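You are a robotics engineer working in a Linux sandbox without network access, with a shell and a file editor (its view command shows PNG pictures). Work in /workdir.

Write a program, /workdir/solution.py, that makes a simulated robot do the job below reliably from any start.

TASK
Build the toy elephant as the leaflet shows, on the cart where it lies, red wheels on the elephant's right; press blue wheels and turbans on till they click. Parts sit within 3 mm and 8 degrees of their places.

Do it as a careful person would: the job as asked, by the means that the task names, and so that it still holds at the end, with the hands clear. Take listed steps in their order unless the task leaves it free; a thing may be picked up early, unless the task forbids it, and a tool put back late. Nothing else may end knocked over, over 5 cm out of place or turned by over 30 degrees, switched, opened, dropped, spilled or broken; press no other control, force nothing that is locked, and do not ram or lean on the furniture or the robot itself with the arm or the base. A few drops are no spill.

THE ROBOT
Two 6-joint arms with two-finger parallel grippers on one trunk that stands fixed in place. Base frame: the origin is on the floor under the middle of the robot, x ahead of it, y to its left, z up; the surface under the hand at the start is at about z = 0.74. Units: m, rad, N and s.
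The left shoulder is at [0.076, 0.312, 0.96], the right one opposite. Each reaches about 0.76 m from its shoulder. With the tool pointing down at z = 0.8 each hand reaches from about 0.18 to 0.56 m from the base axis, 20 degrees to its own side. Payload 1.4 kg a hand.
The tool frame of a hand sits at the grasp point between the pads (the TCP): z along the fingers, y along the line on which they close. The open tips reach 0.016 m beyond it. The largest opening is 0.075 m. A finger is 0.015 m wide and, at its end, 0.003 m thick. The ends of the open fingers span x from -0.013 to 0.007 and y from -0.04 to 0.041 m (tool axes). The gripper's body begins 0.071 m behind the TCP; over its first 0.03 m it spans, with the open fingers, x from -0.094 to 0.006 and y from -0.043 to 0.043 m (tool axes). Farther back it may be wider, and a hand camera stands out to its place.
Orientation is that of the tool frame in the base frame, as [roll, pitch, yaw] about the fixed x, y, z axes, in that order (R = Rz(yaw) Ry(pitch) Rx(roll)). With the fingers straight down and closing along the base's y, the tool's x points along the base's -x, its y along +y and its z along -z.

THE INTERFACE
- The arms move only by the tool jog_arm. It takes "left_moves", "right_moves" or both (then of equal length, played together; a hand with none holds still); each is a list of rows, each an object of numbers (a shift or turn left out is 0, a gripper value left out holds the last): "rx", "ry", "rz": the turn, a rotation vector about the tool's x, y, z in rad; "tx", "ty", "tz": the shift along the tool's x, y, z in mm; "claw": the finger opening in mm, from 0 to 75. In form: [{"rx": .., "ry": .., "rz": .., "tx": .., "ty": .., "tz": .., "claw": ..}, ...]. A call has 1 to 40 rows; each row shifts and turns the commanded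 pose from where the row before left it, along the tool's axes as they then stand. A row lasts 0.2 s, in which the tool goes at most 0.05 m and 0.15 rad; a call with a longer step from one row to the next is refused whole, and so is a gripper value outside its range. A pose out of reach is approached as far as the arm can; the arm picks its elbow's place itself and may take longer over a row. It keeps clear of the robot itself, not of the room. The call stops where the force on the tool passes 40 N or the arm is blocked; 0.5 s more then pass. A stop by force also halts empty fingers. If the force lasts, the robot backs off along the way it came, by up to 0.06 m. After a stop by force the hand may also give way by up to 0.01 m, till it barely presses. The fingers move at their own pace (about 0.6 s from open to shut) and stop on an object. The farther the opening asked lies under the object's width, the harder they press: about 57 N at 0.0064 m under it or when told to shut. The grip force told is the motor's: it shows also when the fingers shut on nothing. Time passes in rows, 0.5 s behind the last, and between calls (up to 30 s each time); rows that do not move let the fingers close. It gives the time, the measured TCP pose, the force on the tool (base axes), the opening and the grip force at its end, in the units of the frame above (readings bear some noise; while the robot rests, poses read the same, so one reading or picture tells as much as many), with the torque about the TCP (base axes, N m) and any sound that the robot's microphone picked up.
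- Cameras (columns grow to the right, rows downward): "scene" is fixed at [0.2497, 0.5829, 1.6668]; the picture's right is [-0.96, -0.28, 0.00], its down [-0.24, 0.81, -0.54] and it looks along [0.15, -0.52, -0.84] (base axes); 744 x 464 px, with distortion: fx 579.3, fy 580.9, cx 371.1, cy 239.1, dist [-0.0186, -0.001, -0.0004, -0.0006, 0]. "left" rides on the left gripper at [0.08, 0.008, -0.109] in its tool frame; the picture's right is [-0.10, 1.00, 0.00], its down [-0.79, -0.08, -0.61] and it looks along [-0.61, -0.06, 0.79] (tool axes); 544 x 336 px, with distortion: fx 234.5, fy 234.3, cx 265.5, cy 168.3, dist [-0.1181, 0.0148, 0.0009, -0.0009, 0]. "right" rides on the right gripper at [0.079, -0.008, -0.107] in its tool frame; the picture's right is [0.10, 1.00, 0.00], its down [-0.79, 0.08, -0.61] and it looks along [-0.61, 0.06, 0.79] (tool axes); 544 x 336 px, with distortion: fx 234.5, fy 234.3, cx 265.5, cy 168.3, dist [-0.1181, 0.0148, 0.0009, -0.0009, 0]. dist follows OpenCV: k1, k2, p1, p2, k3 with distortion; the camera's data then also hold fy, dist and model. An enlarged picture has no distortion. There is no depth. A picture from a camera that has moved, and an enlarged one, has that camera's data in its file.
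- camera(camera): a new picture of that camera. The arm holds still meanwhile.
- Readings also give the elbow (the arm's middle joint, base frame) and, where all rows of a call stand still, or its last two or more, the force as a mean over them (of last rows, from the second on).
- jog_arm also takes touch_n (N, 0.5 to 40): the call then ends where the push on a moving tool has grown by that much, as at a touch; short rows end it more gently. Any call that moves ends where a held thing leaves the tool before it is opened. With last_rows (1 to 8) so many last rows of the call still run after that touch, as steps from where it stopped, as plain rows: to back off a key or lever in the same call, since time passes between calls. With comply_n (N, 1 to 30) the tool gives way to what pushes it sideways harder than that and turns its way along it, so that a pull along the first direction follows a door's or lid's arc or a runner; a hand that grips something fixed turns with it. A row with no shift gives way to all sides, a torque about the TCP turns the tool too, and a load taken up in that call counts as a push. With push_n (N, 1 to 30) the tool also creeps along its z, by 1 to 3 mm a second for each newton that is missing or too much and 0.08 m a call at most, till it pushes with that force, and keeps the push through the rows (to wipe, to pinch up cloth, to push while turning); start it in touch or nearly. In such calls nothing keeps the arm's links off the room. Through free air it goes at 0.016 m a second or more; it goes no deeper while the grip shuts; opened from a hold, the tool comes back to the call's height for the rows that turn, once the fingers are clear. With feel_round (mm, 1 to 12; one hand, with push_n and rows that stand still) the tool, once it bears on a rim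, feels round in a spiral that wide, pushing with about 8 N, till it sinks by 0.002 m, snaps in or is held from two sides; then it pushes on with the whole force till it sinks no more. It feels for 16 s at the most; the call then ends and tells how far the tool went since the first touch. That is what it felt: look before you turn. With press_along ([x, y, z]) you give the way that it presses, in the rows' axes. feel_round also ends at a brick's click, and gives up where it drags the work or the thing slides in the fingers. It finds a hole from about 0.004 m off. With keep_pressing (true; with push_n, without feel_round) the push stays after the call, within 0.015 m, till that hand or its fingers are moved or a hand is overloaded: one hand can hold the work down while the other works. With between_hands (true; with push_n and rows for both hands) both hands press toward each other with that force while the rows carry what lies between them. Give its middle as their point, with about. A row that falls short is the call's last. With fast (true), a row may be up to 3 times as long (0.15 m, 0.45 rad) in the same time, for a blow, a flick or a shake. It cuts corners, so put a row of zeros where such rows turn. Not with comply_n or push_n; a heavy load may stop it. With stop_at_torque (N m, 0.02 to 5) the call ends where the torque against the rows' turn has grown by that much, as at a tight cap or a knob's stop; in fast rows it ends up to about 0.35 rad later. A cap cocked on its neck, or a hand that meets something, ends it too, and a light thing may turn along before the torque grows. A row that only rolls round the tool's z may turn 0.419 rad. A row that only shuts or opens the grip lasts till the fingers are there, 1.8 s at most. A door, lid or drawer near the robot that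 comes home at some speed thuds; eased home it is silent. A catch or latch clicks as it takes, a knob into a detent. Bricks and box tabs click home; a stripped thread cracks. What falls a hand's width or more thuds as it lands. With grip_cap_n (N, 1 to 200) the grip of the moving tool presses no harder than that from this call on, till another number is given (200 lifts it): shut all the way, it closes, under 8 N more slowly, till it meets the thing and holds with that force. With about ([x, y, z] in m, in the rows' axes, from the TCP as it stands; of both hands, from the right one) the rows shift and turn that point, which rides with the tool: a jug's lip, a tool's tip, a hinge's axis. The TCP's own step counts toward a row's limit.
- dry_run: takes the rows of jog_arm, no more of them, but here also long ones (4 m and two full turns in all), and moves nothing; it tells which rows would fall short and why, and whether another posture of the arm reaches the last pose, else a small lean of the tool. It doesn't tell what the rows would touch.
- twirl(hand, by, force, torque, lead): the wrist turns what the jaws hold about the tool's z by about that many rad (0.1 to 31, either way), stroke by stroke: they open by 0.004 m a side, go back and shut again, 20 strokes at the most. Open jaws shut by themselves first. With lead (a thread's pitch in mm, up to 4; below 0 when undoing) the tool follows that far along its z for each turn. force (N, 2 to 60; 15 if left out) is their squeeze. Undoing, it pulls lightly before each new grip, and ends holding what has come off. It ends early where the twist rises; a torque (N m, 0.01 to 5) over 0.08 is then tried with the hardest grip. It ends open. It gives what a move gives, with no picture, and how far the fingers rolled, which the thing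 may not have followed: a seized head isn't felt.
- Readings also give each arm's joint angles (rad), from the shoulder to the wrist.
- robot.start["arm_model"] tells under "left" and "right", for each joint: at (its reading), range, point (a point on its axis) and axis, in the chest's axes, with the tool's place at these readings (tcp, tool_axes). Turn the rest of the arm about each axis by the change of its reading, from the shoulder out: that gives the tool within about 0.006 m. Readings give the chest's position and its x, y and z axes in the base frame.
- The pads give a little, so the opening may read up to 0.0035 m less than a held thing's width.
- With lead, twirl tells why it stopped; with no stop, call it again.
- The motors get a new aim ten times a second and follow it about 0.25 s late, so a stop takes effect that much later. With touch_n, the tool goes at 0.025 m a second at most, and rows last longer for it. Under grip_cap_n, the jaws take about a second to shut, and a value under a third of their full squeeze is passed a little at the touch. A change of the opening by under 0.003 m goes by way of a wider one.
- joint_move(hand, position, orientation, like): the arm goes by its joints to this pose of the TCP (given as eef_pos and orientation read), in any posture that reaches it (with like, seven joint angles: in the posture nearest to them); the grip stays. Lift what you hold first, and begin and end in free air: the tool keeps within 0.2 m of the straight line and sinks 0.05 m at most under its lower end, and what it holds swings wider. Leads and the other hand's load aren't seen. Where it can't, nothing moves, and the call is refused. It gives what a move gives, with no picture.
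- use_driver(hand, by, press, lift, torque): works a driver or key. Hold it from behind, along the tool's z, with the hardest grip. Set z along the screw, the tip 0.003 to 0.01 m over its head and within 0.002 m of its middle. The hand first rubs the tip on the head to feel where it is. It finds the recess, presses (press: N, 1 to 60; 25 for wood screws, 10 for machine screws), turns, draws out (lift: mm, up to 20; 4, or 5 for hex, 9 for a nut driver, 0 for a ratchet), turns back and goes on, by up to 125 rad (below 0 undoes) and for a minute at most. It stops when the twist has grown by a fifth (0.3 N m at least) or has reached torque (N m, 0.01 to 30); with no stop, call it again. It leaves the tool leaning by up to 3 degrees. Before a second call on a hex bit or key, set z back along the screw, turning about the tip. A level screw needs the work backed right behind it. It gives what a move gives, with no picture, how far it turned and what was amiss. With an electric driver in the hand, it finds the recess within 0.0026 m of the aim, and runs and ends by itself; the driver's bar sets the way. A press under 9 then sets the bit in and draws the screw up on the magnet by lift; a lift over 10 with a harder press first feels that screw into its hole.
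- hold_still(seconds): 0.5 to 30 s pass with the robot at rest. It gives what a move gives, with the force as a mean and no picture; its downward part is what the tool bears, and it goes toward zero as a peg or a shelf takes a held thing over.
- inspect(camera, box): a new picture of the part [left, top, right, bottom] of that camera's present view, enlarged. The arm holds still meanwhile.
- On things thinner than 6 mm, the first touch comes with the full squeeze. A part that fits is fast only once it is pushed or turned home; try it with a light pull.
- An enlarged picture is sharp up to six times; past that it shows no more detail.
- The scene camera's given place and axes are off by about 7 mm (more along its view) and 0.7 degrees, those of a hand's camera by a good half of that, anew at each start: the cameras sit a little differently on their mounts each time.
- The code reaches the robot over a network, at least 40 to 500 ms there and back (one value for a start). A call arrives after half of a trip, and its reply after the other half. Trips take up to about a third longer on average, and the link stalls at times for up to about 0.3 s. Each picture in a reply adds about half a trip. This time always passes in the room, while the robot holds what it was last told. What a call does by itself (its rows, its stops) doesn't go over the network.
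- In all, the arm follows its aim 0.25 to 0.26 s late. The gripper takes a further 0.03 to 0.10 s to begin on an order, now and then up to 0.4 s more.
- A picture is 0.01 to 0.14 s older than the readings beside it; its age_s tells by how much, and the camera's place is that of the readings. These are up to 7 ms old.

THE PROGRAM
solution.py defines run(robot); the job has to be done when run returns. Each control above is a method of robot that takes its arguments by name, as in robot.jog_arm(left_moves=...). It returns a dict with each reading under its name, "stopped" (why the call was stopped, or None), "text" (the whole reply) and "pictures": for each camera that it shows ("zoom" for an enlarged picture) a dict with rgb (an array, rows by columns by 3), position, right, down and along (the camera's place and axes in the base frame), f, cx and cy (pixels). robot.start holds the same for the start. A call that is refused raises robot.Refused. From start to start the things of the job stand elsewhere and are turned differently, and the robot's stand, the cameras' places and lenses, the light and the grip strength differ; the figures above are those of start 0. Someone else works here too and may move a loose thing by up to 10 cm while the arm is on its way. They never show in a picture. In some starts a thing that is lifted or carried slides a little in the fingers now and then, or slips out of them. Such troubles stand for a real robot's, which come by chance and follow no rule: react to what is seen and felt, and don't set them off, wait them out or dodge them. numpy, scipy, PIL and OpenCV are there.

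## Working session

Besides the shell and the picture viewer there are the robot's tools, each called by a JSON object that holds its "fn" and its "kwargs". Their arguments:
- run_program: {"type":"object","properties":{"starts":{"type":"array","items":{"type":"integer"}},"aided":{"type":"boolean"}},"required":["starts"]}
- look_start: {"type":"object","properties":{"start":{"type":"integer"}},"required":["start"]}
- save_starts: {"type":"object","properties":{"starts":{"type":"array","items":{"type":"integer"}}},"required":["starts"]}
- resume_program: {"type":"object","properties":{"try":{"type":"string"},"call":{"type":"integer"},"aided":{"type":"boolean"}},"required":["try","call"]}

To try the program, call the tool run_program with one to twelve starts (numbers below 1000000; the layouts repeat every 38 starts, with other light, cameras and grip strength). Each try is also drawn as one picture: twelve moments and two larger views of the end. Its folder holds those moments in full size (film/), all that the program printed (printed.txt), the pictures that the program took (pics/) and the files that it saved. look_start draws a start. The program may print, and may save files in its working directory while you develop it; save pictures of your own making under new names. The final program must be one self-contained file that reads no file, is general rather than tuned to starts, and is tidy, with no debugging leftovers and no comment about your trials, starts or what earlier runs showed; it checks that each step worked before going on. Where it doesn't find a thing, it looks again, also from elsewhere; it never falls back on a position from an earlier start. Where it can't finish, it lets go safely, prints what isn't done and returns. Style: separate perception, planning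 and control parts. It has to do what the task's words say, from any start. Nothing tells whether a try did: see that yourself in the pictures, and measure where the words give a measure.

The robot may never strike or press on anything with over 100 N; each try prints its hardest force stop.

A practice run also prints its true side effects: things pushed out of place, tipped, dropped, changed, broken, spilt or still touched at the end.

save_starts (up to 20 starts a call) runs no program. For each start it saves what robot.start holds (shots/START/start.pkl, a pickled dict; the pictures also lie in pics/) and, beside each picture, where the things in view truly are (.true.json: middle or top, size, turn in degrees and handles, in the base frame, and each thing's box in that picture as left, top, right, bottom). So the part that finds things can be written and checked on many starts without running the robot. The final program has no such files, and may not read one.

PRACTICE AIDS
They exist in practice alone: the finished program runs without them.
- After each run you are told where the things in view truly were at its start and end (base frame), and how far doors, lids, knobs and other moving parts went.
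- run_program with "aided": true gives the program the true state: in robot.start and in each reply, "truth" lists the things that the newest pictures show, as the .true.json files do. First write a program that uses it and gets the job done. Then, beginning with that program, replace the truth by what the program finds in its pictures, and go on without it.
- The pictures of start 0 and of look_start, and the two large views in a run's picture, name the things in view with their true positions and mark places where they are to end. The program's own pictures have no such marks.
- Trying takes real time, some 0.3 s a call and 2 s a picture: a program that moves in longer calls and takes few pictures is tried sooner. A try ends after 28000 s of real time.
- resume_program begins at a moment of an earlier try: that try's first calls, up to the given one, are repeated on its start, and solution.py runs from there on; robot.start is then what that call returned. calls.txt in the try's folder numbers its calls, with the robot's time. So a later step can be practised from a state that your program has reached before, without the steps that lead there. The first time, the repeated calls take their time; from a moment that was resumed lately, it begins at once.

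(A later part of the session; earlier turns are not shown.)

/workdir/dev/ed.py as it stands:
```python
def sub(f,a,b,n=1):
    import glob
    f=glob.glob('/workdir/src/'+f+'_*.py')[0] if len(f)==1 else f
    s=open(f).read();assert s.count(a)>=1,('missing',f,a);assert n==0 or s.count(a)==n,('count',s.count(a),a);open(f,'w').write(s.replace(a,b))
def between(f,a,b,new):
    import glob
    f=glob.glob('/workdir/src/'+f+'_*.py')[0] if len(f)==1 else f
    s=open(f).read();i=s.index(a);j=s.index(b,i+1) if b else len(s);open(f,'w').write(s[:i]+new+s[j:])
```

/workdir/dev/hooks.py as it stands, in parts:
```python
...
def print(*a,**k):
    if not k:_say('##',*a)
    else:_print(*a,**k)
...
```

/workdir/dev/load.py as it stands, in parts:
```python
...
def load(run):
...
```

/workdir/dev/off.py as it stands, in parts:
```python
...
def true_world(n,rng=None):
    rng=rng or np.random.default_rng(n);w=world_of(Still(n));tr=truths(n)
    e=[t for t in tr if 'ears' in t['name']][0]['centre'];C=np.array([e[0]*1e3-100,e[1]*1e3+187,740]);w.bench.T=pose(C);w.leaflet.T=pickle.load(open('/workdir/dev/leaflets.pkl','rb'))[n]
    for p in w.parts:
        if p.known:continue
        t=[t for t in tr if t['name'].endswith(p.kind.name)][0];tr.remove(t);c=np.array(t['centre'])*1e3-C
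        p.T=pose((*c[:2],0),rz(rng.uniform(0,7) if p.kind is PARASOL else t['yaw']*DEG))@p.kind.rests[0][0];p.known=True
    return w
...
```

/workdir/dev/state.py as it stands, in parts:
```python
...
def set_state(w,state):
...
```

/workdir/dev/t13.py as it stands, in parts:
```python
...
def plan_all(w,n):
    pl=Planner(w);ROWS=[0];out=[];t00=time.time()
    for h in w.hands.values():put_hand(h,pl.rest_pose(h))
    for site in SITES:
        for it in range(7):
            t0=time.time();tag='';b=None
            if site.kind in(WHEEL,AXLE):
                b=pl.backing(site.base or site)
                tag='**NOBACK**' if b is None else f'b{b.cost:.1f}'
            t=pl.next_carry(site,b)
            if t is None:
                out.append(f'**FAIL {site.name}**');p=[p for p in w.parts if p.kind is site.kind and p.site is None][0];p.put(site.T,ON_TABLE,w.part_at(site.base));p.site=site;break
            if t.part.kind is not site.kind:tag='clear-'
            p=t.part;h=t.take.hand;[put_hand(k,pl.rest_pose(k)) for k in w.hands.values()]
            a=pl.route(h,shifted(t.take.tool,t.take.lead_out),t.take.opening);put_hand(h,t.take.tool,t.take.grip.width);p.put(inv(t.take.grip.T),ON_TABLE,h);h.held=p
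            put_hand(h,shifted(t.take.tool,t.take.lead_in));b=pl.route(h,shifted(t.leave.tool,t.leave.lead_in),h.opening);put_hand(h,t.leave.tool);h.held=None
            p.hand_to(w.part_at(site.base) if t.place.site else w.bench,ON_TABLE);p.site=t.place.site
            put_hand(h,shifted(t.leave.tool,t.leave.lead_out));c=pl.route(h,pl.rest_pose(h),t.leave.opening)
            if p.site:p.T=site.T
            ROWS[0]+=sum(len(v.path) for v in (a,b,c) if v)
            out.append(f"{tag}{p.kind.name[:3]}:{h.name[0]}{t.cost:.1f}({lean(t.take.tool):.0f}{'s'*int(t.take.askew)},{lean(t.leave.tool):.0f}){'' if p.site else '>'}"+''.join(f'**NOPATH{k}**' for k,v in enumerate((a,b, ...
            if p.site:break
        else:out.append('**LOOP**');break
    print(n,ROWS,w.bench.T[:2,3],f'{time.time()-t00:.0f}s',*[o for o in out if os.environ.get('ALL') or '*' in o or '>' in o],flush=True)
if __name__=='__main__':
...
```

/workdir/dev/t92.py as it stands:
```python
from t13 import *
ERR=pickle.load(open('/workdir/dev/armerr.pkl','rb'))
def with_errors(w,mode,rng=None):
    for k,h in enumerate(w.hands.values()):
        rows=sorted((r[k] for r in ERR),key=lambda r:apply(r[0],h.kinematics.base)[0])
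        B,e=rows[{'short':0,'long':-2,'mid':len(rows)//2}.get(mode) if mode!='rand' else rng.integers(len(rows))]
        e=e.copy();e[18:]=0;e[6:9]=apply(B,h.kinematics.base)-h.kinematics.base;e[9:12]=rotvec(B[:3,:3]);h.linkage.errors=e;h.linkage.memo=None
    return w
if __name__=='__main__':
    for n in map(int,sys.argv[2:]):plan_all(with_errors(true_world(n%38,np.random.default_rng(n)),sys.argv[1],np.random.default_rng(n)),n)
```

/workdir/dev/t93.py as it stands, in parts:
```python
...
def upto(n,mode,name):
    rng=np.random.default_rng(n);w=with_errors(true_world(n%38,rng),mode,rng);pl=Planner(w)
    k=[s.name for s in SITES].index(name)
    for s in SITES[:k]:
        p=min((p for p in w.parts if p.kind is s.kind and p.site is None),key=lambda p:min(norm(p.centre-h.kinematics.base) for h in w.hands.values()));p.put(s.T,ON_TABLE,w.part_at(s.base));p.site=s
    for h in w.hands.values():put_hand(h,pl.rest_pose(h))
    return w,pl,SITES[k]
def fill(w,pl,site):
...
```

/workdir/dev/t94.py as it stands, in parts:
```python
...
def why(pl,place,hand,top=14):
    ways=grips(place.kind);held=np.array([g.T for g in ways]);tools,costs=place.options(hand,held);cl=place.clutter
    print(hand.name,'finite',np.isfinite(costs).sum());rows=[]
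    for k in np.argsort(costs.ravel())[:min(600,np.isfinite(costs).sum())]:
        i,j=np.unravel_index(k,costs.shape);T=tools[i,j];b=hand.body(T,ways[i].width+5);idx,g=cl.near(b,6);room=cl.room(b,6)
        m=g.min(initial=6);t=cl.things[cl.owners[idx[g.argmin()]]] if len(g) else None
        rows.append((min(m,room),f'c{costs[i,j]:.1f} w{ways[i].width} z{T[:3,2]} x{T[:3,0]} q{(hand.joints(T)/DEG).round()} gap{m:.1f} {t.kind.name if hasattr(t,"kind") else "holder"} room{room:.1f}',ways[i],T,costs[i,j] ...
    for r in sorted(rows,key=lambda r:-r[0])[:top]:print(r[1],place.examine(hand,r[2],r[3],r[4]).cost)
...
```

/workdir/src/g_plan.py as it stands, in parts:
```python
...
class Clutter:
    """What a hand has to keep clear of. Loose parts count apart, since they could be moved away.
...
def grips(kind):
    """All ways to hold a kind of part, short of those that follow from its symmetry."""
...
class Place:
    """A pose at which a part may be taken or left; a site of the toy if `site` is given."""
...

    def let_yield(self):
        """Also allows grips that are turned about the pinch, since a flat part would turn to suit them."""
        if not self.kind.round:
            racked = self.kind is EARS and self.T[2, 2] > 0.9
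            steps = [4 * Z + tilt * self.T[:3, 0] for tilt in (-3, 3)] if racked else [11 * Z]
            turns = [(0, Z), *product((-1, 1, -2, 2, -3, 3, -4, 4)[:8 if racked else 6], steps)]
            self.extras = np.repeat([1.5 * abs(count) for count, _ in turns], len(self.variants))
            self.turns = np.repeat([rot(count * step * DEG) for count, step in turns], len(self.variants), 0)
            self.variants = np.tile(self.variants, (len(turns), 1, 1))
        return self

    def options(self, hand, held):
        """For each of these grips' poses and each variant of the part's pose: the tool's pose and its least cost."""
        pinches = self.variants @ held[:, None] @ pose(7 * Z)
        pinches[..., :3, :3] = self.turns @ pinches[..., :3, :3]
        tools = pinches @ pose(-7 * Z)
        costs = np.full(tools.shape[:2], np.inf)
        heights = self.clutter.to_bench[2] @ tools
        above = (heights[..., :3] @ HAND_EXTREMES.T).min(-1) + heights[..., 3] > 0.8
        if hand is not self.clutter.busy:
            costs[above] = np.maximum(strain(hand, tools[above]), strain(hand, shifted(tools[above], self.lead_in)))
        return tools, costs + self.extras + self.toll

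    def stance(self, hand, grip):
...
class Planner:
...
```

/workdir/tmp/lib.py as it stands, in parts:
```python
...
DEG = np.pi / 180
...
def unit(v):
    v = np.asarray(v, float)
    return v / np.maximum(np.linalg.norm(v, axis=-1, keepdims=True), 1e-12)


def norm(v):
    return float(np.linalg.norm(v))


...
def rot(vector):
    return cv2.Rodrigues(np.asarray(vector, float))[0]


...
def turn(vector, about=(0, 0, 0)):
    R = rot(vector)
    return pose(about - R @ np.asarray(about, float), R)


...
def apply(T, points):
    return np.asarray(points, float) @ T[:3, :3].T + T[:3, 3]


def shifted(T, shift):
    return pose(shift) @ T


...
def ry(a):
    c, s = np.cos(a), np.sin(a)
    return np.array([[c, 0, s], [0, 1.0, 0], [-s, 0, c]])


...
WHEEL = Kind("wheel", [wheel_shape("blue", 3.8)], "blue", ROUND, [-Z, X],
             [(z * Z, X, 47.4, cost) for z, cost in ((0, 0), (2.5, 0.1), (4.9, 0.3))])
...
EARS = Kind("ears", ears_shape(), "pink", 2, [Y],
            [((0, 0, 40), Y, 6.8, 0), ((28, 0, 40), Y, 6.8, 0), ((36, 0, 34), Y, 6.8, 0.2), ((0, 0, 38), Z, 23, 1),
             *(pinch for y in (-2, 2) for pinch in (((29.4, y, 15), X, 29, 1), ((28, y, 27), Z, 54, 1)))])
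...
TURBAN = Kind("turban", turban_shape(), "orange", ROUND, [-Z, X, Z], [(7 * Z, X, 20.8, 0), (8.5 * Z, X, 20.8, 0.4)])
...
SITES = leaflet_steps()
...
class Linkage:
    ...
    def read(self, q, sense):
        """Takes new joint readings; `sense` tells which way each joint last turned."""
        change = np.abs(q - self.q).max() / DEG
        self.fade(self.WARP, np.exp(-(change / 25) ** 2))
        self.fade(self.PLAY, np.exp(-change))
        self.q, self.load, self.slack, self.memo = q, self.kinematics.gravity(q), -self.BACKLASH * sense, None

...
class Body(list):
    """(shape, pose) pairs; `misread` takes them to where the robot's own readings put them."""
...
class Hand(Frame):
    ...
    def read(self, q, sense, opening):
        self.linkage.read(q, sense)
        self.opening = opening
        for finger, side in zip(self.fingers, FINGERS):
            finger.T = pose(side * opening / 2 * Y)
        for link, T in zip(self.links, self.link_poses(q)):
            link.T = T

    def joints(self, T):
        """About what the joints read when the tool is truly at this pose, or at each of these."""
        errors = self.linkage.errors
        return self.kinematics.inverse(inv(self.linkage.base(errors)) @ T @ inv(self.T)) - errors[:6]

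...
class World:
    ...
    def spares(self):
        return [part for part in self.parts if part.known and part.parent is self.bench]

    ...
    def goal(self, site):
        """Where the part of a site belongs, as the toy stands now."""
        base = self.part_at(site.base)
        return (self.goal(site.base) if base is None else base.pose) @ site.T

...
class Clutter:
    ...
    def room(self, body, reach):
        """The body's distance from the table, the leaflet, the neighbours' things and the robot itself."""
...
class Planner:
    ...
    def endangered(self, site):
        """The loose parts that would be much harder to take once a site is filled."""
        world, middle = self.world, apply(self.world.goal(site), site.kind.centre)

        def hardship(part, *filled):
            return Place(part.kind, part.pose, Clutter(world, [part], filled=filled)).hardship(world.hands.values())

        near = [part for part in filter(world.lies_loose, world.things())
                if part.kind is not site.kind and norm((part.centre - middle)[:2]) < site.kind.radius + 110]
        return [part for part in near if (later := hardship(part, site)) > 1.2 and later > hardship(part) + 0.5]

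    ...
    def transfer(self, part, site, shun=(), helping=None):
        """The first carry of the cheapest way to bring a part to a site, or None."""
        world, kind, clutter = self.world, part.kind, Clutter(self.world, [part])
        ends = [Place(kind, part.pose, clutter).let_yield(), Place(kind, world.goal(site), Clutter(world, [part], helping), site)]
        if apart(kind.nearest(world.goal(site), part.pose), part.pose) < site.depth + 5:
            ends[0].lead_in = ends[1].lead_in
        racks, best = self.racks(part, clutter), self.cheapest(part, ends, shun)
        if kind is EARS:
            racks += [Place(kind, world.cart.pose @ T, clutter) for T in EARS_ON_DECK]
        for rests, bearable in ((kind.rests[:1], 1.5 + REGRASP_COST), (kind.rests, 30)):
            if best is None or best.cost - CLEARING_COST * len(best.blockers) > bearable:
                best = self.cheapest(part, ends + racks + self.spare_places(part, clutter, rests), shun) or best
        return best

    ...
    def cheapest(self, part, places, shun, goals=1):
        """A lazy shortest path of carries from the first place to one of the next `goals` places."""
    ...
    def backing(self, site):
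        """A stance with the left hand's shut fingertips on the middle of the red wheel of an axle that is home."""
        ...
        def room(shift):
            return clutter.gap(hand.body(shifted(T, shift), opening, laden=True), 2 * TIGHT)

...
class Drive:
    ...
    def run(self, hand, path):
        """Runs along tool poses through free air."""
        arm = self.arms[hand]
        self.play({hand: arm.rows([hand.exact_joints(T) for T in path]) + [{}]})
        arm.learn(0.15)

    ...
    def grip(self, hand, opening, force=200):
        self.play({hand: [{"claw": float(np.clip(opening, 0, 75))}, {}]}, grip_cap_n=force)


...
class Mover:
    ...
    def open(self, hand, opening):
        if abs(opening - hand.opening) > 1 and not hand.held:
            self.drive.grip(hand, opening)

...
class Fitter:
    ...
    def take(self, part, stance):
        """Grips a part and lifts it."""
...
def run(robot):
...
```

```bash
cd /workdir && cat > tmp/e.py <<'EOF'
from ed import *
between('g','    def let_yield(self):','    def options(self, hand, held):','''    def let_yield(self):
        """Also allows grips that are turned about the pinch, since the part would turn to suit them."""
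        if self.kind.round:
            turns = [(angle * self.T[:3, 2], 0) for angle in (0, -5, 5)]
        elif self.kind is EARS and self.T[2, 2] > 0.9:
            turns = [(count * (4 * Z + 3 * tilt * self.T[:3, 0]), 1.5 * abs(count)) for count in range(-4, 5) for tilt in (-1, 1)]
        else:
            turns = [(11 * count * Z, 1.5 * abs(count)) for count in range(-3, 4)]
        self.extras = np.repeat([extra for _, extra in turns], len(self.variants))
        self.turns = np.repeat([rot(degrees * DEG) for degrees, _ in turns], len(self.variants), 0)
        self.variants = np.tile(self.variants, (len(turns), 1, 1))
        return self

''')
EOF
cat dev/ed.py; cat > dev/t95.py <<'EOF'
from t94 import *
from snap import Replay,gzip
import snap
exec(open('/workdir/dev/state.py').read())
def from_snap(run,c):
    w=true_world(int(run.split('start')[1])%38);set_state(w,pickle.load(gzip.open(f'/workdir/runs/{run}/snap/a{c:04d}.gz'))['world']);return w,Planner(w)
if __name__=='__main__':
    w,pl=from_snap('041_start37',565);p=[p for p in w.spares() if p.kind is TURBAN][0]
    place=Place(p.kind,p.pose,Clutter(w,[p]+[q for q in w.spares()])).let_yield()
    for h in w.hands.values():why(pl,place,h,5)
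    print(fill(w,pl,SITES[11]))
    w,pl,site=upto(29,'short','rear blue wheel');p=[p for p in w.spares() if p.kind is WHEEL][0];place=Place(p.kind,p.pose,Clutter(w,[p]));h=w.hands['right']
    for g in grips(WHEEL):
        T,c=place.options(h,g.T[None]);j=c[0].argmin()
        if abs(abs(g.T[2,2])-.766)<.01 and np.isfinite(c[0,j]) and T[0,j,1,2]>0:s=place.stance(h,g);print(g.cost,c[0,j].round(1),T[0,j,:3,2],T[0,j,:3,0],s.cost,[b.kind.name for b in s.blockers])
EOF
PYTHONPATH=dev python tmp/e.py; grep -n "def options" src/g_plan.py; cd dev; timeout 120 python t95.py | cut -c1-200
```

```text
def sub(f,a,b,n=1):
    import glob
    f=glob.glob('/workdir/src/'+f+'_*.py')[0] if len(f)==1 else f
    s=open(f).read();assert s.count(a)>=1,('missing',f,a);assert n==0 or s.count(a)==n,('count',s.count(a),a);open(f,'w').write(s.replace(a,b))
def between(f,a,b,new):
    import glob
    f=glob.glob('/workdir/src/'+f+'_*.py')[0] if len(f)==1 else f
    s=open(f).read();i=s.index(a);j=s.index(b,i+1) if b else len(s);open(f,'w').write(s[:i]+new+s[j:])
152:    def options(self, hand, held):
left finite 2540
c0.0 w20.8 z[-0.07 -0.05 -1.  ] x[ 0.76  0.65 -0.09] q[  45.   20.  136.   18.   84. -100.] gap-5.4 cart room5.0 inf
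c0.0 w20.8 z[-0.  0. -1.] x[0.76 0.65 0.  ] q[ 48.  20. 137.  17.  89. -97.] gap-5.5 cart room5.5 inf
c0.0 w20.8 z[-0.02 -0.17 -0.99] x[ 0.08  0.98 -0.17] q[ 41.  20. 135.  12.  81. -58.] gap-5.6 cart room4.6 inf
c0.0 w20.8 z[ 0.06  0.06 -1.  ] x[0.76 0.65 0.09] q[ 52.  21. 137.  16.  94. -93.] gap-5.6 cart room4.7 inf
c0.0 w20.8 z[-0.   -0.17 -0.99] x[-0.01  0.99 -0.17] q[ 41.  20. 135.  12.  82. -54.] gap-5.7 cart room4.6 inf
right finite 1586
c0.1 w20.8 z[ 0.02  0.26 -0.96] x[-0.08 -0.96 -0.26] q[ 62.  60.  64.  44.  83. -28.] gap-5.4 cart room4.1 inf
c0.1 w20.8 z[-0.    0.35 -0.94] x[ 0.01 -0.94 -0.35] q[ 61.  56.  73.  35.  79. -33.] gap-5.4 cart room3.7 inf
c0.2 w20.8 z[-0.04  0.42 -0.9 ] x[ 0.09 -0.9  -0.43] q[ 59.  53.  80.  28.  75. -38.] gap-5.4 cart room3.4 inf
c0.1 w20.8 z[ 0.03  0.34 -0.94] x[-0.08 -0.94 -0.35] q[ 61.  56.  74.  34.  81. -28.] gap-5.4 cart room3.7 inf
c0.1 w20.8 z[-0.    0.26 -0.96] x[ 0.01 -0.96 -0.26] q[ 62.  60.  64.  44.  82. -32.] gap-5.5 cart room4.1 inf
['**FAIL**']
0 0.6 [-0.    0.77 -0.64] [-0.   -0.64 -0.77] 8.070484704708246 ['guard', 'guard']
0.25 0.6 [-0.    0.77 -0.64] [-0.   -0.64 -0.77] 7.640546577040975 ['guard', 'guard']
0.75 0.6 [-0.    0.77 -0.64] [-0.   -0.64 -0.77] 7.609234839573418 ['guard', 'guard']
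0.3 0.6 [-0.    0.77 -0.64] [-0.   -0.64 -0.77] 8.811063309288922 ['guard', 'guard']
0.1 0.6 [-0.    0.77 -0.64] [-0.   -0.64 -0.77] 8.106057886854218 ['guard', 'guard']
0.35 0.6 [-0.    0.77 -0.64] [-0.   -0.64 -0.77] 7.650303564173748 ['guard', 'guard']
0.85 0.6 [-0.    0.77 -0.64] [-0.   -0.64 -0.77] 7.609234839573418 ['guard', 'guard']
0.4 0.6 [-0.    0.77 -0.64] [-0.   -0.64 -0.77] 8.753563387505103 ['guard', 'guard']
0.3 0.6 [-0.    0.77 -0.64] [-0.   -0.64 -0.77] 8.141451207004383 ['guard', 'guard']
0.55 0.6 [-0.    0.77 -0.64] [-0.   -0.64 -0.77] 7.660913337111239 ['guard', 'guard']
1.05 0.6 [-0.    0.77 -0.64] [-0.   -0.64 -0.77] 7.609234839573418 ['guard', 'guard']
0.6 0.6 [-0.    0.77 -0.64] [-0.   -0.64 -0.77] 8.47444296019568 ['guard', 'guard']
```

```bash
cd /workdir/dev && cat > t96.py <<'EOF'
from t95 import *
w,pl,site=upto(29,'short','rear blue wheel');p=[p for p in w.spares() if p.kind is WHEEL][0];b=pl.backing(site.base)
ends=[Place(p.kind,p.pose,Clutter(w,[p])).let_yield(),Place(p.kind,w.goal(site),Clutter(w,[p],b),site)]
t=pl.cheapest(p,ends,());print(t and (t.cost,[q.kind.name for q in t.blockers]))
h=w.hands['right']
for g in grips(WHEEL):
    if abs(abs(g.T[2,2])-.766)<.01 and ends[0].stance(h,g).cost<99:
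        s=ends[1].stance(h,g);print(g.cost,g.T[:3,3],round(ends[0].stance(h,g).cost,1),round(s.cost,1),[q.kind.name for q in s.blockers])
EOF
timeout 100 python t96.py | head -30
```

```text
None
0 [-0.   -4.5   5.36] 8.1 inf []
0.25 [-0.   -6.75  8.04] 7.6 inf []
0.75 [-0.   -8.36  9.96] 7.6 inf []
0.3 [-0.    0.1   9.22] 8.8 inf []
0.1 [-0.   -4.5   7.86] 8.0 inf []
0.35 [-0.   -6.75 10.54] 7.7 inf []
0.85 [-0.   -8.36 12.46] 7.6 inf []
0.4 [-0.    0.1  11.72] 8.8 inf []
0.3 [-0.   -4.5  10.26] 8.1 inf []
0.55 [-0.   -6.75 12.94] 7.7 inf []
1.05 [-0.   -8.36 14.86] 7.6 inf []
0.6 [-0.    0.1  14.12] 8.5 inf []
```

```bash
cd /workdir && cat > tmp/e.py <<'EOF'
from ed import *
between('g','    def let_yield(self):','    def options(self, hand, held):','''    def widened(self):
        """Also allows grips that are turned about the pinch: a round part is the same for them, and a loose flat
        one would turn to suit them."""
        if self.kind.round:
            turns = [(angle * self.T[:3, 2], 0) for angle in (0, -5, 5)]
        elif self.site:
            return self
        elif self.kind is EARS and self.T[2, 2] > 0.9:
            turns = [(count * (4 * Z + 3 * tilt * self.T[:3, 0]), 1.5 * abs(count))
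                     for count in range(-4, 5) for tilt in (-1, 1)]
        else:
            turns = [(11 * count * Z, 1.5 * abs(count)) for count in range(-3, 4)]
        self.extras = np.repeat([extra for _, extra in turns], len(self.variants))
        self.turns = np.repeat([rot(degrees * DEG) for degrees, _ in turns], len(self.variants), 0)
        self.variants = np.tile(self.variants, (len(turns), 1, 1))
        return self

''')
sub('g','''        ends = [Place(kind, part.pose, clutter).let_yield(), Place(kind, world.goal(site), Clutter(world, [part], helping), site)]
''','''        ends = [Place(kind, part.pose, clutter).widened(),
                Place(kind, world.goal(site), Clutter(world, [part], helping), site).widened()]
''')
sub('g','.let_yield()','.widened()')
EOF
PYTHONPATH=dev python tmp/e.py; sed -i 's/let_yield/widened/g' dev/t9*.py; cd dev; cat > t96.py <<'EOF'
from t95 import *
w,pl=from_snap('041_start37',565);p=[p for p in w.spares() if p.kind is TURBAN][0];print(p.T[:3,3])
for tilt in (15,25,35):
    TURBAN.pinches=[(7*Z,ry(s*tilt*DEG)@X,21.5,0) for s in(1,-1)];grips.cache_clear()
    place=Place(p.kind,p.pose,Clutter(w,[p]+[q for q in w.spares()]))
    for h in w.hands.values():why(pl,place,h,3)
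EOF
(timeout 100 python t93.py 29:short:rear_blue_wheel 36:short:rear_blue_wheel 36:mid:rear_blue_wheel 36:short:front_turban 32:mid:rear_guard > ../tmp/p1.txt 2>&1 &); sed -i 's/min(600,/min(1500,/' t94.py; timeout 100 python t96.py | cut -c1-170; cat ../tmp/p1.txt
```

```text
[-139.04   11.28    0.06]
left finite 646
c0.2 w21.5 z[ 0.32  0.27 -0.91] x[0.15 0.93 0.33] q[ 61.  32. 128.  18. 114. -45.] gap-1.6 cart room-1.7 inf
c0.3 w21.5 z[ 0.33  0.35 -0.87] x[0.12 0.9  0.41] q[ 62.  36. 123.  24. 116. -42.] gap-1.0 cart room-2.1 inf
c0.4 w21.5 z[ 0.13 -0.22 -0.97] x[0.86 0.51 0.  ] q[  45.   12.  154.   -8.   86. -109.] gap-2.0 cart room-2.1 inf
right finite 331
c3.9 w21.5 z[ 0.26 -0.24 -0.93] x[0.97 0.07 0.25] q[  73.   75.   41.   75.  108. -113.] gap6.0 cart room-1.2 inf
c7.3 w21.5 z[ 0.34 -0.09 -0.93] x[ 0.43 -0.87  0.25] q[ 73.  76.  37.  67. 110. -51.] gap-0.2 cart room-1.2 inf
c0.9 w21.5 z[ 0.31 -0.02 -0.95] x[ 0.46 -0.87  0.16] q[ 71.  69.  51.  57. 106. -53.] gap-1.3 cart room-0.8 inf
left finite 450
c0.5 w21.5 z[ 0.41 -0.1  -0.91] x[-0.25 -0.97 -0.  ] q[ 35.  10. 164. -24.  98. 104.] gap-2.4 cart room-2.1 inf
c0.7 w21.5 z[ 0.43 -0.02 -0.9 ] x[-0.21 -0.97 -0.08] q[ 40.  10. 162. -19. 104. 109.] gap-1.6 cart room-2.5 inf
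c1.2 w21.5 z[ 0.44  0.07 -0.89] x[-0.18 -0.97 -0.16] q[ 45.  10. 159. -13. 110. 114.] gap-0.8 cart room-2.9 inf
right finite 210
c0.8 w21.5 z[ 0.42  0.01 -0.91] x[ 0.01 -1.   -0.  ] q[ 72.  68.  53.  52. 112. -25.] gap2.7 cart room-2.1 inf
c0.3 w21.5 z[ 0.41  0.12 -0.91] x[ 0.27 -0.96 -0.  ] q[ 72.  60.  70.  37. 110. -41.] gap1.5 cart room-2.1 inf
c0.3 w21.5 z[ 0.36  0.22 -0.91] x[ 0.51 -0.86 -0.  ] q[ 71.  54.  82.  26. 105. -56.] gap1.0 cart room-2.1 inf
left finite 809
c0.6 w21.5 z[ 0.57  0.01 -0.82] x[-0.01  1.    0.  ] q[ 63.  23. 149. -15. 120. -36.] gap6.0 cart room-4.1 inf
c0.6 w21.5 z[ 0.55  0.16 -0.82] x[-0.27  0.96  0.  ] q[ 63.  27. 139.  -1. 123. -19.] gap-0.0 cart room-4.1 inf
c0.6 w21.5 z[ 0.57 -0.08 -0.82] x[ 0.04  1.   -0.07] q[ 62.  20. 154. -24. 117. -40.] gap6.0 cart room-4.5 inf
right finite 414
c0.7 w21.5 z[ 0.57  0.01 -0.82] x[ 0.01 -1.   -0.  ] q[ 74.  66.  60.  44. 122. -24.] gap6.0 cart room-4.1 inf
c0.7 w21.5 z[ 0.14  0.56 -0.82] x[ 0.97 -0.25 -0.  ] q[  65.   43.  113.   -9.   83. -103.] gap3.1 cart room-4.1 inf
c2.1 w21.5 z[ 0.57 -0.08 -0.82] x[-0.04 -1.    0.07] q[ 75.  74.  45.  57. 124. -20.] gap6.0 cart room-4.5 inf
```

```bash
cd /workdir/dev && cat ../tmp/p1.txt; cat > t97.py <<'EOF'
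from t93 import *
def moved(seed):
    rng=np.random.default_rng(seed);n=int(rng.integers(38))+38*seed;k=int(rng.choice([4,6,7,8,9,10,11,12,13,14]))
    w,pl,site=upto(n,'rand',SITES[k].name);B=w.bench.pose
    p=min((p for p in w.spares() if p.kind is site.kind),key=lambda p:min(norm(p.centre-h.kinematics.base) for h in w.hands.values()));T=p.T;p.known=False
    cl=Clutter(w);tree=cKDTree(cl.points[:,:2])
    while True:
        p.T=shifted(T,np.r_[rng.uniform(40,100)*unit(rng.normal(size=2)),0]);p.T=turn(rng.uniform(-.7,.7)*Z,apply(p.T,p.kind.centre))@p.T;pts=apply(p.pose,p.points)
        d=tree.query(pts[:,:2])[0].min();r=min(norm(p.centre-(76,312*s,960)) for s in(1,-1))
        if d>2.2 and r<725 and pts[:,0].min()>B[0,3]-225 and cl.room(Body([(p.kind.hulls,shifted(p.pose,5*Z))]),3)>2:break
    p.known=True
    return w,pl,p,[s for s in SITES[k:] if s.kind is site.kind],f'{seed} L{n%38} {w.bench.T[:2,3].round()} {p.kind.name} {apply(p.T,p.kind.centre)[:2].round()} d{d:.0f} r{r:.0f}'
if __name__=='__main__':
    for s in (range(int(sys.argv[1]),int(sys.argv[2])) if len(sys.argv)==3 else map(int,sys.argv[1].split(','))):
        t0=time.time();w,pl,p,sites,tag=moved(s);out=[]
        for site in sites:
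            if not out or '*' not in out[-1]:out+=fill(w,pl,site)
        print(tag,f'{time.time()-t0:.0f}s',*out,flush=True)
EOF
(timeout 900 python t97.py 0 300 > ../tmp/m1.txt 2>&1 &); sleep 45; cat ../tmp/p1.txt; cut -c1-150 ../tmp/m1.txt
```

```text
29:short:rear_blue_wheel 11s ele:l0.6w28(-20,-20)e56,133[-170,-43,0] whe:r9.3w47(40,46)e82,37
36:short:rear_blue_wheel 3s ele:l1.0w28(40,40)e60,79[19,328,0] **FAIL**
36:mid:rear_blue_wheel 6s ele:l0.8w28(40,40)e69,86[19,328,0] **FAIL**
36:short:front_turban 1s tur:l9.2w21(50,50)e37,100
32:mid:rear_guard 2s gua:r12.7w16(60,60)e142,38
29:short:rear_blue_wheel 11s ele:l0.6w28(-20,-20)e56,133[-170,-43,0] whe:r9.3w47(40,46)e82,37
36:short:rear_blue_wheel 3s ele:l1.0w28(40,40)e60,79[19,328,0] **FAIL**
36:mid:rear_blue_wheel 6s ele:l0.8w28(40,40)e69,86[19,328,0] **FAIL**
36:short:front_turban 1s tur:l9.2w21(50,50)e37,100
32:mid:rear_guard 2s gua:r12.7w16(60,60)e142,38
0 L32 [583. -20.] turban [ -23. -226.] d46 r533 1s tur:r2.9w21(40,40)e77,61
1 L17 [533.  80.] turban [-167. -266.] d56 r380 4s tur:l2.5w21(35,35)e75,65 tur:l2.3w21(-25,-25)e94,63
2 L31 [533.  30.] seat [-114.  395.] d104 r417 1s sea:l1.0w34(30,30)e116,61
3 L30 [533.  30.] elephant [166. 126.] d28 r664 2s ele:l4.6w9(60,60)e72,64
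4 L27 [483. -20.] guard [ 230. -215.] d103 r671 3s gua:r5.9w16(60,60)e61,143
5 L25 [533. 130.] guard [-176. -256.] d83 r391 5s gua:l3.9w18(50,50)e95,52 gua:r5.6w16(60,60)e48,82
6 L16 [383. 130.] turban [-172. -237.] d9 r324 8s tur:l1.3w21(-5,-5)e70,86 tur:l1.6w21(-5,-5)e57,97
7 L35 [533. 130.] turban [ -36. -266.] d31 r503 1s tur:l3.4w21(50,50)e59,100
8 L27 [483. -20.] rider [-206. -229.] d76 r288 11s rid:r2.5w18(30,30)e81,65 rid:r2.2w18(-15,-15)e137,65
```

```bash
cd /workdir && cat > tmp/e.py <<'EOF'
from ed import *
sub('g','site.kind.radius + 110]','site.kind.radius + 200]')
EOF
PYTHONPATH=dev python tmp/e.py; python - <<'EOF'
import re
s=open('/workdir/dev/t13.py').read()
s=s.replace("{t.cost:.1f}({lean","{t.cost:.1f}w{t.take.grip.width:.0f}e{min(h.joints(t.take.tool)[2],h.joints(t.leave.tool)[2])/DEG:.0f}{'!'*int(t.cost>5)}({lean").replace("or '>' in o]","or '>' in o or '!' in o]")
open('/workdir/dev/t13.py','w').write(s)
EOF
cd dev; (timeout 900 python t92.py short 32 36 29 21 35 25 31 24 > ../tmp/p2.txt 2>&1 &); sed -n '/^class Hull/,/^class /p' ../src/b_solids.py | head -50; grep -n "def evenly" -A4 ../src/*.py
```

```text
class Hull(Solid):
    """The convex hull of some points; plans keep `padding` more room around it."""

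    def __init__(self, points, paint="black", padding=0):
        points = np.asarray(points, float)
        hull = ConvexHull(points)
        faces = hull.equations
        self.planes = faces[np.unique(faces.round(4), axis=0, return_index=True)[1]]
        seams = [(f, g, *np.delete(hull.simplices[f], k)) for f, row in enumerate(hull.neighbors)
                 for k, g in enumerate(row) if f < g and faces[f, :3] @ faces[g, :3] < 0.99999]
        f, g, a, b = np.array(seams).T
        self.beside, self.A, self.B = (faces[f], faces[g]), points[a], points[b]
        self.paint, self.padding = PAINT[paint], padding
        self.bound(points[hull.vertices], None)

    def hit(self, eye, rays):
        rate = rays @ self.planes[:, :3].T + 1e-15
        t = -(self.planes @ np.r_[eye, 1]) / rate
        entry = np.where(rate < 0, t, 0)
        depth = entry.max(1)
        inside = (depth > 0) & (depth < np.where(rate > 0, t, np.inf).min(1))
        return np.where(inside, depth, np.inf), self.planes[entry.argmax(1), :3], np.full(len(t), self.paint)

    def edges(self, eye, step):
        rim = (self.beside[0] @ np.r_[eye, 1] > 0) != (self.beside[1] @ np.r_[eye, 1] > 0)
        return spread(self.A[rim], self.B[rim], step)

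    def surface(self, step):
        return np.vstack([self.corners, spread(self.A, self.B, step)[0]])

    @cached_property
    def samples(self):
        return self.surface(25)

    def distance(self, points):
        """A lower bound of each point's distance; below 0 inside."""
        return (points @ self.planes[:, :3].T + self.planes[:, 3]).max(1)


def circle(x, y, r, sides=24):
    a = 2 * np.pi * (np.arange(sides) + 0.5) / sides
    return np.c_[x + r * np.cos(a), y + r * np.sin(a)]


def oblong(x, y, length, width):
    return np.array([[-1, -1], [1, -1], [1, 1], [-1, 1]]) * [length / 2, width / 2] + [x, y]


def block(x, y, length, width, z0, z1, paint, holes=()):
    return Prism([oblong(x, y, length, width), *holes], z0, z1, paint)
../src/b_solids.py:18:def evenly(first, last, step):
../src/b_solids.py-19-    return np.linspace(first, last, int(np.ceil(abs(last - first) / step)) + 1)
../src/b_solids.py-20-
../src/b_solids.py-21-
../src/b_solids.py-22-def spread(A, B, step):
```

```bash
cd /workdir; tail -60 tmp/m1.txt; echo ------; cat tmp/p2.txt | tail -120; ps aux | grep python | head
```

```text
18 L33 [433.  80.] rider [  27. -417.] d23 r432 19s rid:l2.4w18(30,30)e62,86 rid:r3.4w18(-30,-30)e109,69
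19 L22 [383.  30.] rider [ 158. -140.] d32 r544 4s rid:r1.5w18(-5,-5)e62,73
20 L33 [433.  80.] seat [275. 341.] d257 r675 1s sea:l2.3w34(50,50)e50,118
21 L11 [433.  80.] parasol [-145. -212.] d6 r334 1s par:r3.4w56(-39,90)e103,113
22 L29 [483. 180.] rider [-114.  -59.] d8 r401 18s rid:l2.0w18(20,20)e71,66 rid:l1.8w18(-15,-15)e86,82
23 L1 [483. 130.] turban [ -13. -300.] d26 r469 1s tur:l2.7w21(40,40)e66,82
24 L14 [533.  80.] rider [-145. -285.] d57 r384 9s rid:l2.8w18(35,35)e130,67 rid:l3.0w18(35,35)e57,80
25 L19 [433.  80.] saddle [-185.  343.] d62 r286 2s sad:l0.2w39(20,20)e153,90
26 L32 [583. -20.] rider [-139.   89.] d46 r483 2s rid:r3.1w18(40,40)e70,66
27 L0 [433.  80.] turban [151. -27.] d13 r609 2s **FAIL**
28 L25 [533. 130.] guard [-199. -218.] d63 r395 5s gua:l3.2w18(45,45)e75,59 gua:r4.7w16(60,60)e59,85
29 L35 [533. 130.] elephant [127. 201.] d56 r608 6s ele:l6.3w28(30,30)e58,89[5,328,0] ele:l2.6w9(-10,-10)e70,60
30 L4 [533. 130.] seat [-124.  312.] d37 r414 1s sea:l0.7w34(30,30)e127,73
31 L20 [433. -20.] guard [   0. -376.] d110 r417 7s gua:r2.1w18(-20,-20)e73,91
32 L33 [433.  80.] saddle [ 53. 392.] d106 r484 0s sad:l0.2w39(20,20)e83,89
33 L33 [433.  80.] rider [  48. -227.] d3 r479 31s rid:r4.2w16(35,35)e108,71
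34 L2 [433.  80.] elephant [120. 132.] d19 r516 0s ele:l2.4w28(-0s,-0)e65,68
35 L3 [433.  80.] rider [ -37. -283.] d42 r391 12s rid:l1.7w18(0,0)e85,70 rid:r2.5w18(30,30)e126,71
36 L14 [533.  80.] saddle [-170.   -3.] d20 r422 2s sad:l1.5w39(30,30)e117,66
37 L6 [433.  80.] parasol [ -21. -277.] d35 r400 1s par:r3.0w56(-39,90)e127,112
38 L9 [383.  80.] rider [168. -23.] d31 r574 9s rid:l2.2w18(-15,-15)e57,94
39 L37 [433. 130.] turban [-67.  64.] d10 r378 5s tur:l1.6w21(-10,-10)e109,74 tur:l1.5w21(-10,-10)e97,87
40 L21 [483. 180.] parasol [  -0. -293.] d51 r489 2s par:l4.8w8(56,-80)e71,98
41 L25 [533. 130.] guard [ 201. -293.] d74 r703 1s gua:r4.1w16(55,55)e51,80
42 L3 [433.  80.] parasol [-129. -369.] d119 r294 3s par:l4.2w8(60,-70)e70,99
43 L19 [433.  80.] turban [ -90. -101.] d19 r448 1s tur:l1.0w21(0,0)e83,79
44 L25 [533. 130.] saddle [ 40. 112.] d21 r540 1s sad:l1.5w39(30,30)e58,78
45 L35 [533. 130.] turban [-172.  -39.] d26 r419 4s tur:l2.4w21(35,35)e139,72 tur:r3.4w21(50,50)e137,62
46 L19 [433.  80.] guard [ 201. -241.] d75 r611 3s gua:r2.8w18(45,45)e74,118
47 L3 [433.  80.] parasol [-170. -370.] d146 r264 5s par:r6.8w8(-1,-1)e133,116[-94,-239,68] par:r3.8w56(-39,90)e161,112
48 L4 [533. 130.] rider [-173. -265.] d75 r388 8s rid:l2.4w18(30,30)e69,70 rid:l3.4w16(50,50)e63,108
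49 L1 [483. 130.] rider [-107. -193.] d14 r437 8s rid:l1.5w18(-5,-5)e72,66 rid:l3.3w16(50,50)e60,93
50 L29 [483. 180.] parasol [ 211. -355.] d76 r659 3s par:r7.2w8(51,49)e61,117[-93,-280,68] par:r2.9w56(-39,90)e115,76
51 L14 [533.  80.] guard [  50. -145.] d24 r597 4s gua:r2.3w18(35,35)e75,79
52 L36 [533. 180.] turban [164. -47.] d30 r681 1s **FAIL**
53 L28 [433.  80.] elephant [158.  42.] d17 r574 0s ele:l0.7w28(30,30)e59,108
54 L11 [433.  80.] seat [-195.  121.] d37 r287 2s sea:l0.3w34(10,10)e154,75
55 L36 [533. 180.] guard [-202.    8.] d65 r346 13s gua:l3.3w18(50,50)e141,63 gua:l2.0w18(-20,-20)e62,110
56 L13 [483.  80.] parasol [ -17. -239.] d12 r457 1s par:r3.7w56(-39,90)e105,99
57 L2 [433.  80.] turban [ 247. -261.] d4 r653 0s tur:r3.2w21(45,45)e56,85
58 L19 [433.  80.] rider [-135. -274.] d66 r319 17s rid:l2.1w18(25,25)e65,84 rid:r2.4w18(25,25)e69,62
59 L29 [483. 180.] turban [  83. -364.] d23 r549 4s tur:l3.8w21(45,45)e50,100 tur:r4.0w21(50,50)e71,54
60 L6 [433.  80.] rider [ -68. -291.] d50 r363 8s rid:l2.6w18(35,35)e66,98 rid:l2.8w18(35,35)e61,109
61 L16 [383. 130.] rider [-158. -132.] d4 r396 15s rid:l1.2w18(0,0)e104,89 rid:l2.5w18(30,30)e68,118
62 L17 [533.  80.] turban [-173. -120.] d19 r447 1s tur:l2.1w21(30,30)e103,71
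63 L17 [533.  80.] turban [ -73. -307.] d77 r447 2s tur:l2.7w21(40,40)e79,71 tur:r3.0w21(45,45)e140,67
64 L19 [433.  80.] guard [ 152. -254.] d25 r563 5s gua:r1.5w18(-20,-20)e63,69
65 L6 [433.  80.] elephant [146. 256.] d25 r531 0s ele:l0.4w28(30,30)e78,106
66 L35 [533. 130.] guard [ -23. -431.] d167 r477 4s gua:r2.2w18(-25,-25)e78,58
67 L29 [483. 180.] rider [ -96. -296.] d41 r417 4s rid:l1.9w18(20,20)e63,87
68 L18 [433. -20.] rider [   1. -370.] d15 r416 8s rid:r1.7w18(-5,-5)e108,70
69 L2 [433.  80.] turban [  57. -321.] d30 r471 2s tur:r2.7w21(40,40)e102,70 tur:r2.3w21(30,30)e65,63
70 L24 [533.  80.] rider [  41. -250.] d33 r554 3s rid:r3.4w16(50,50)e82,62 rid:r3.3w18(40,40)e90,60
71 L36 [533. 180.] seat [-79. 309.] d30 r467 1s sea:l0.7w34(30,30)e110,80
72 L36 [533. 180.] guard [-170. -120.] d18 r431 14s gua:l3.6w18(50,50)e140,56 gua:l2.3w18(-30,-30)e61,116
73 L31 [533.  30.] rider [-135.  -87.] d34 r455 4s rid:l2.7w18(30,30)e93,63
74 L7 [483. -20.] guard [ 132. -142.] d5 r594 10s gua:r2.9w18(45,45)e77,65 gua:r2.3w18(35,35)e75,114
75 L25 [533. 130.] seat [-129.  122.] d3 r393 3s sea:l3.7w34(30,30)e135,72
76 L21 [483. 180.] guard [   4. -206.] d29 r538 11s gua:l1.8w18(25,25)e71,62 gua:l1.9w18(-10,-10)e68,120
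77 L2 [433.  80.] parasol [-152. -280.] d87 r297 4s par:r6.2w8(-11,-15)e110,147[-149,-240,68] par:r3.1w56(-39,90)e81,109
------
32 [2063] [583. -20.] 116s clear-rid:l0.2w18e65(20,20)> clear-gua:r0.7w18e62(35,35)>[11s] ele:l11.0w28e42!(50s,50) ear:r23.9w23e43!(-78s,-90)>[17s] par:r5.4w8e67!(-29,100) gua:r27.6w18e104!(-40,50)>[9s] gua:r5.6w16e49!(-15,75)[8s]
36 [1938] [533. 180.] 114s clear-ele:l1.0w28e60(40,40)> clear-tur:l6.4w21e57!(40,40)> b0.8whe:l28.9w47e60!(21,20)>[12s] clear-gua:l0.4w18e70(30,30)>[15s] b0.8whe:r5.7w47e46!(-29,-50)[10s] ear:r9.5w7e50!(61s,60) rid:r5.0w16e57!(60,60) tur:l5.1w21e42!(50,50)[5s]
29 [1763] [483. 180.] 89s clear-ele:l0.6w28e56(-20,-20)> b0.7whe:r9.3w47e37!(40,46)[7s] tur:r6.0w21e50!(50,50)[6s] par:r7.1w8e61!(49,49)>
agent    18443  0.0  0.0   7696  3236 ?        S    15:08   0:00 timeout 900 python t97.py 0 300
agent    18469  0.0  0.0   7696  3228 ?        S    15:09   0:00 timeout 900 python t92.py short 32 36 29 21 35 25 31 24
agent    18495  0.0  0.0   4320  2640 ?        S    15:15   0:00 grep python
```

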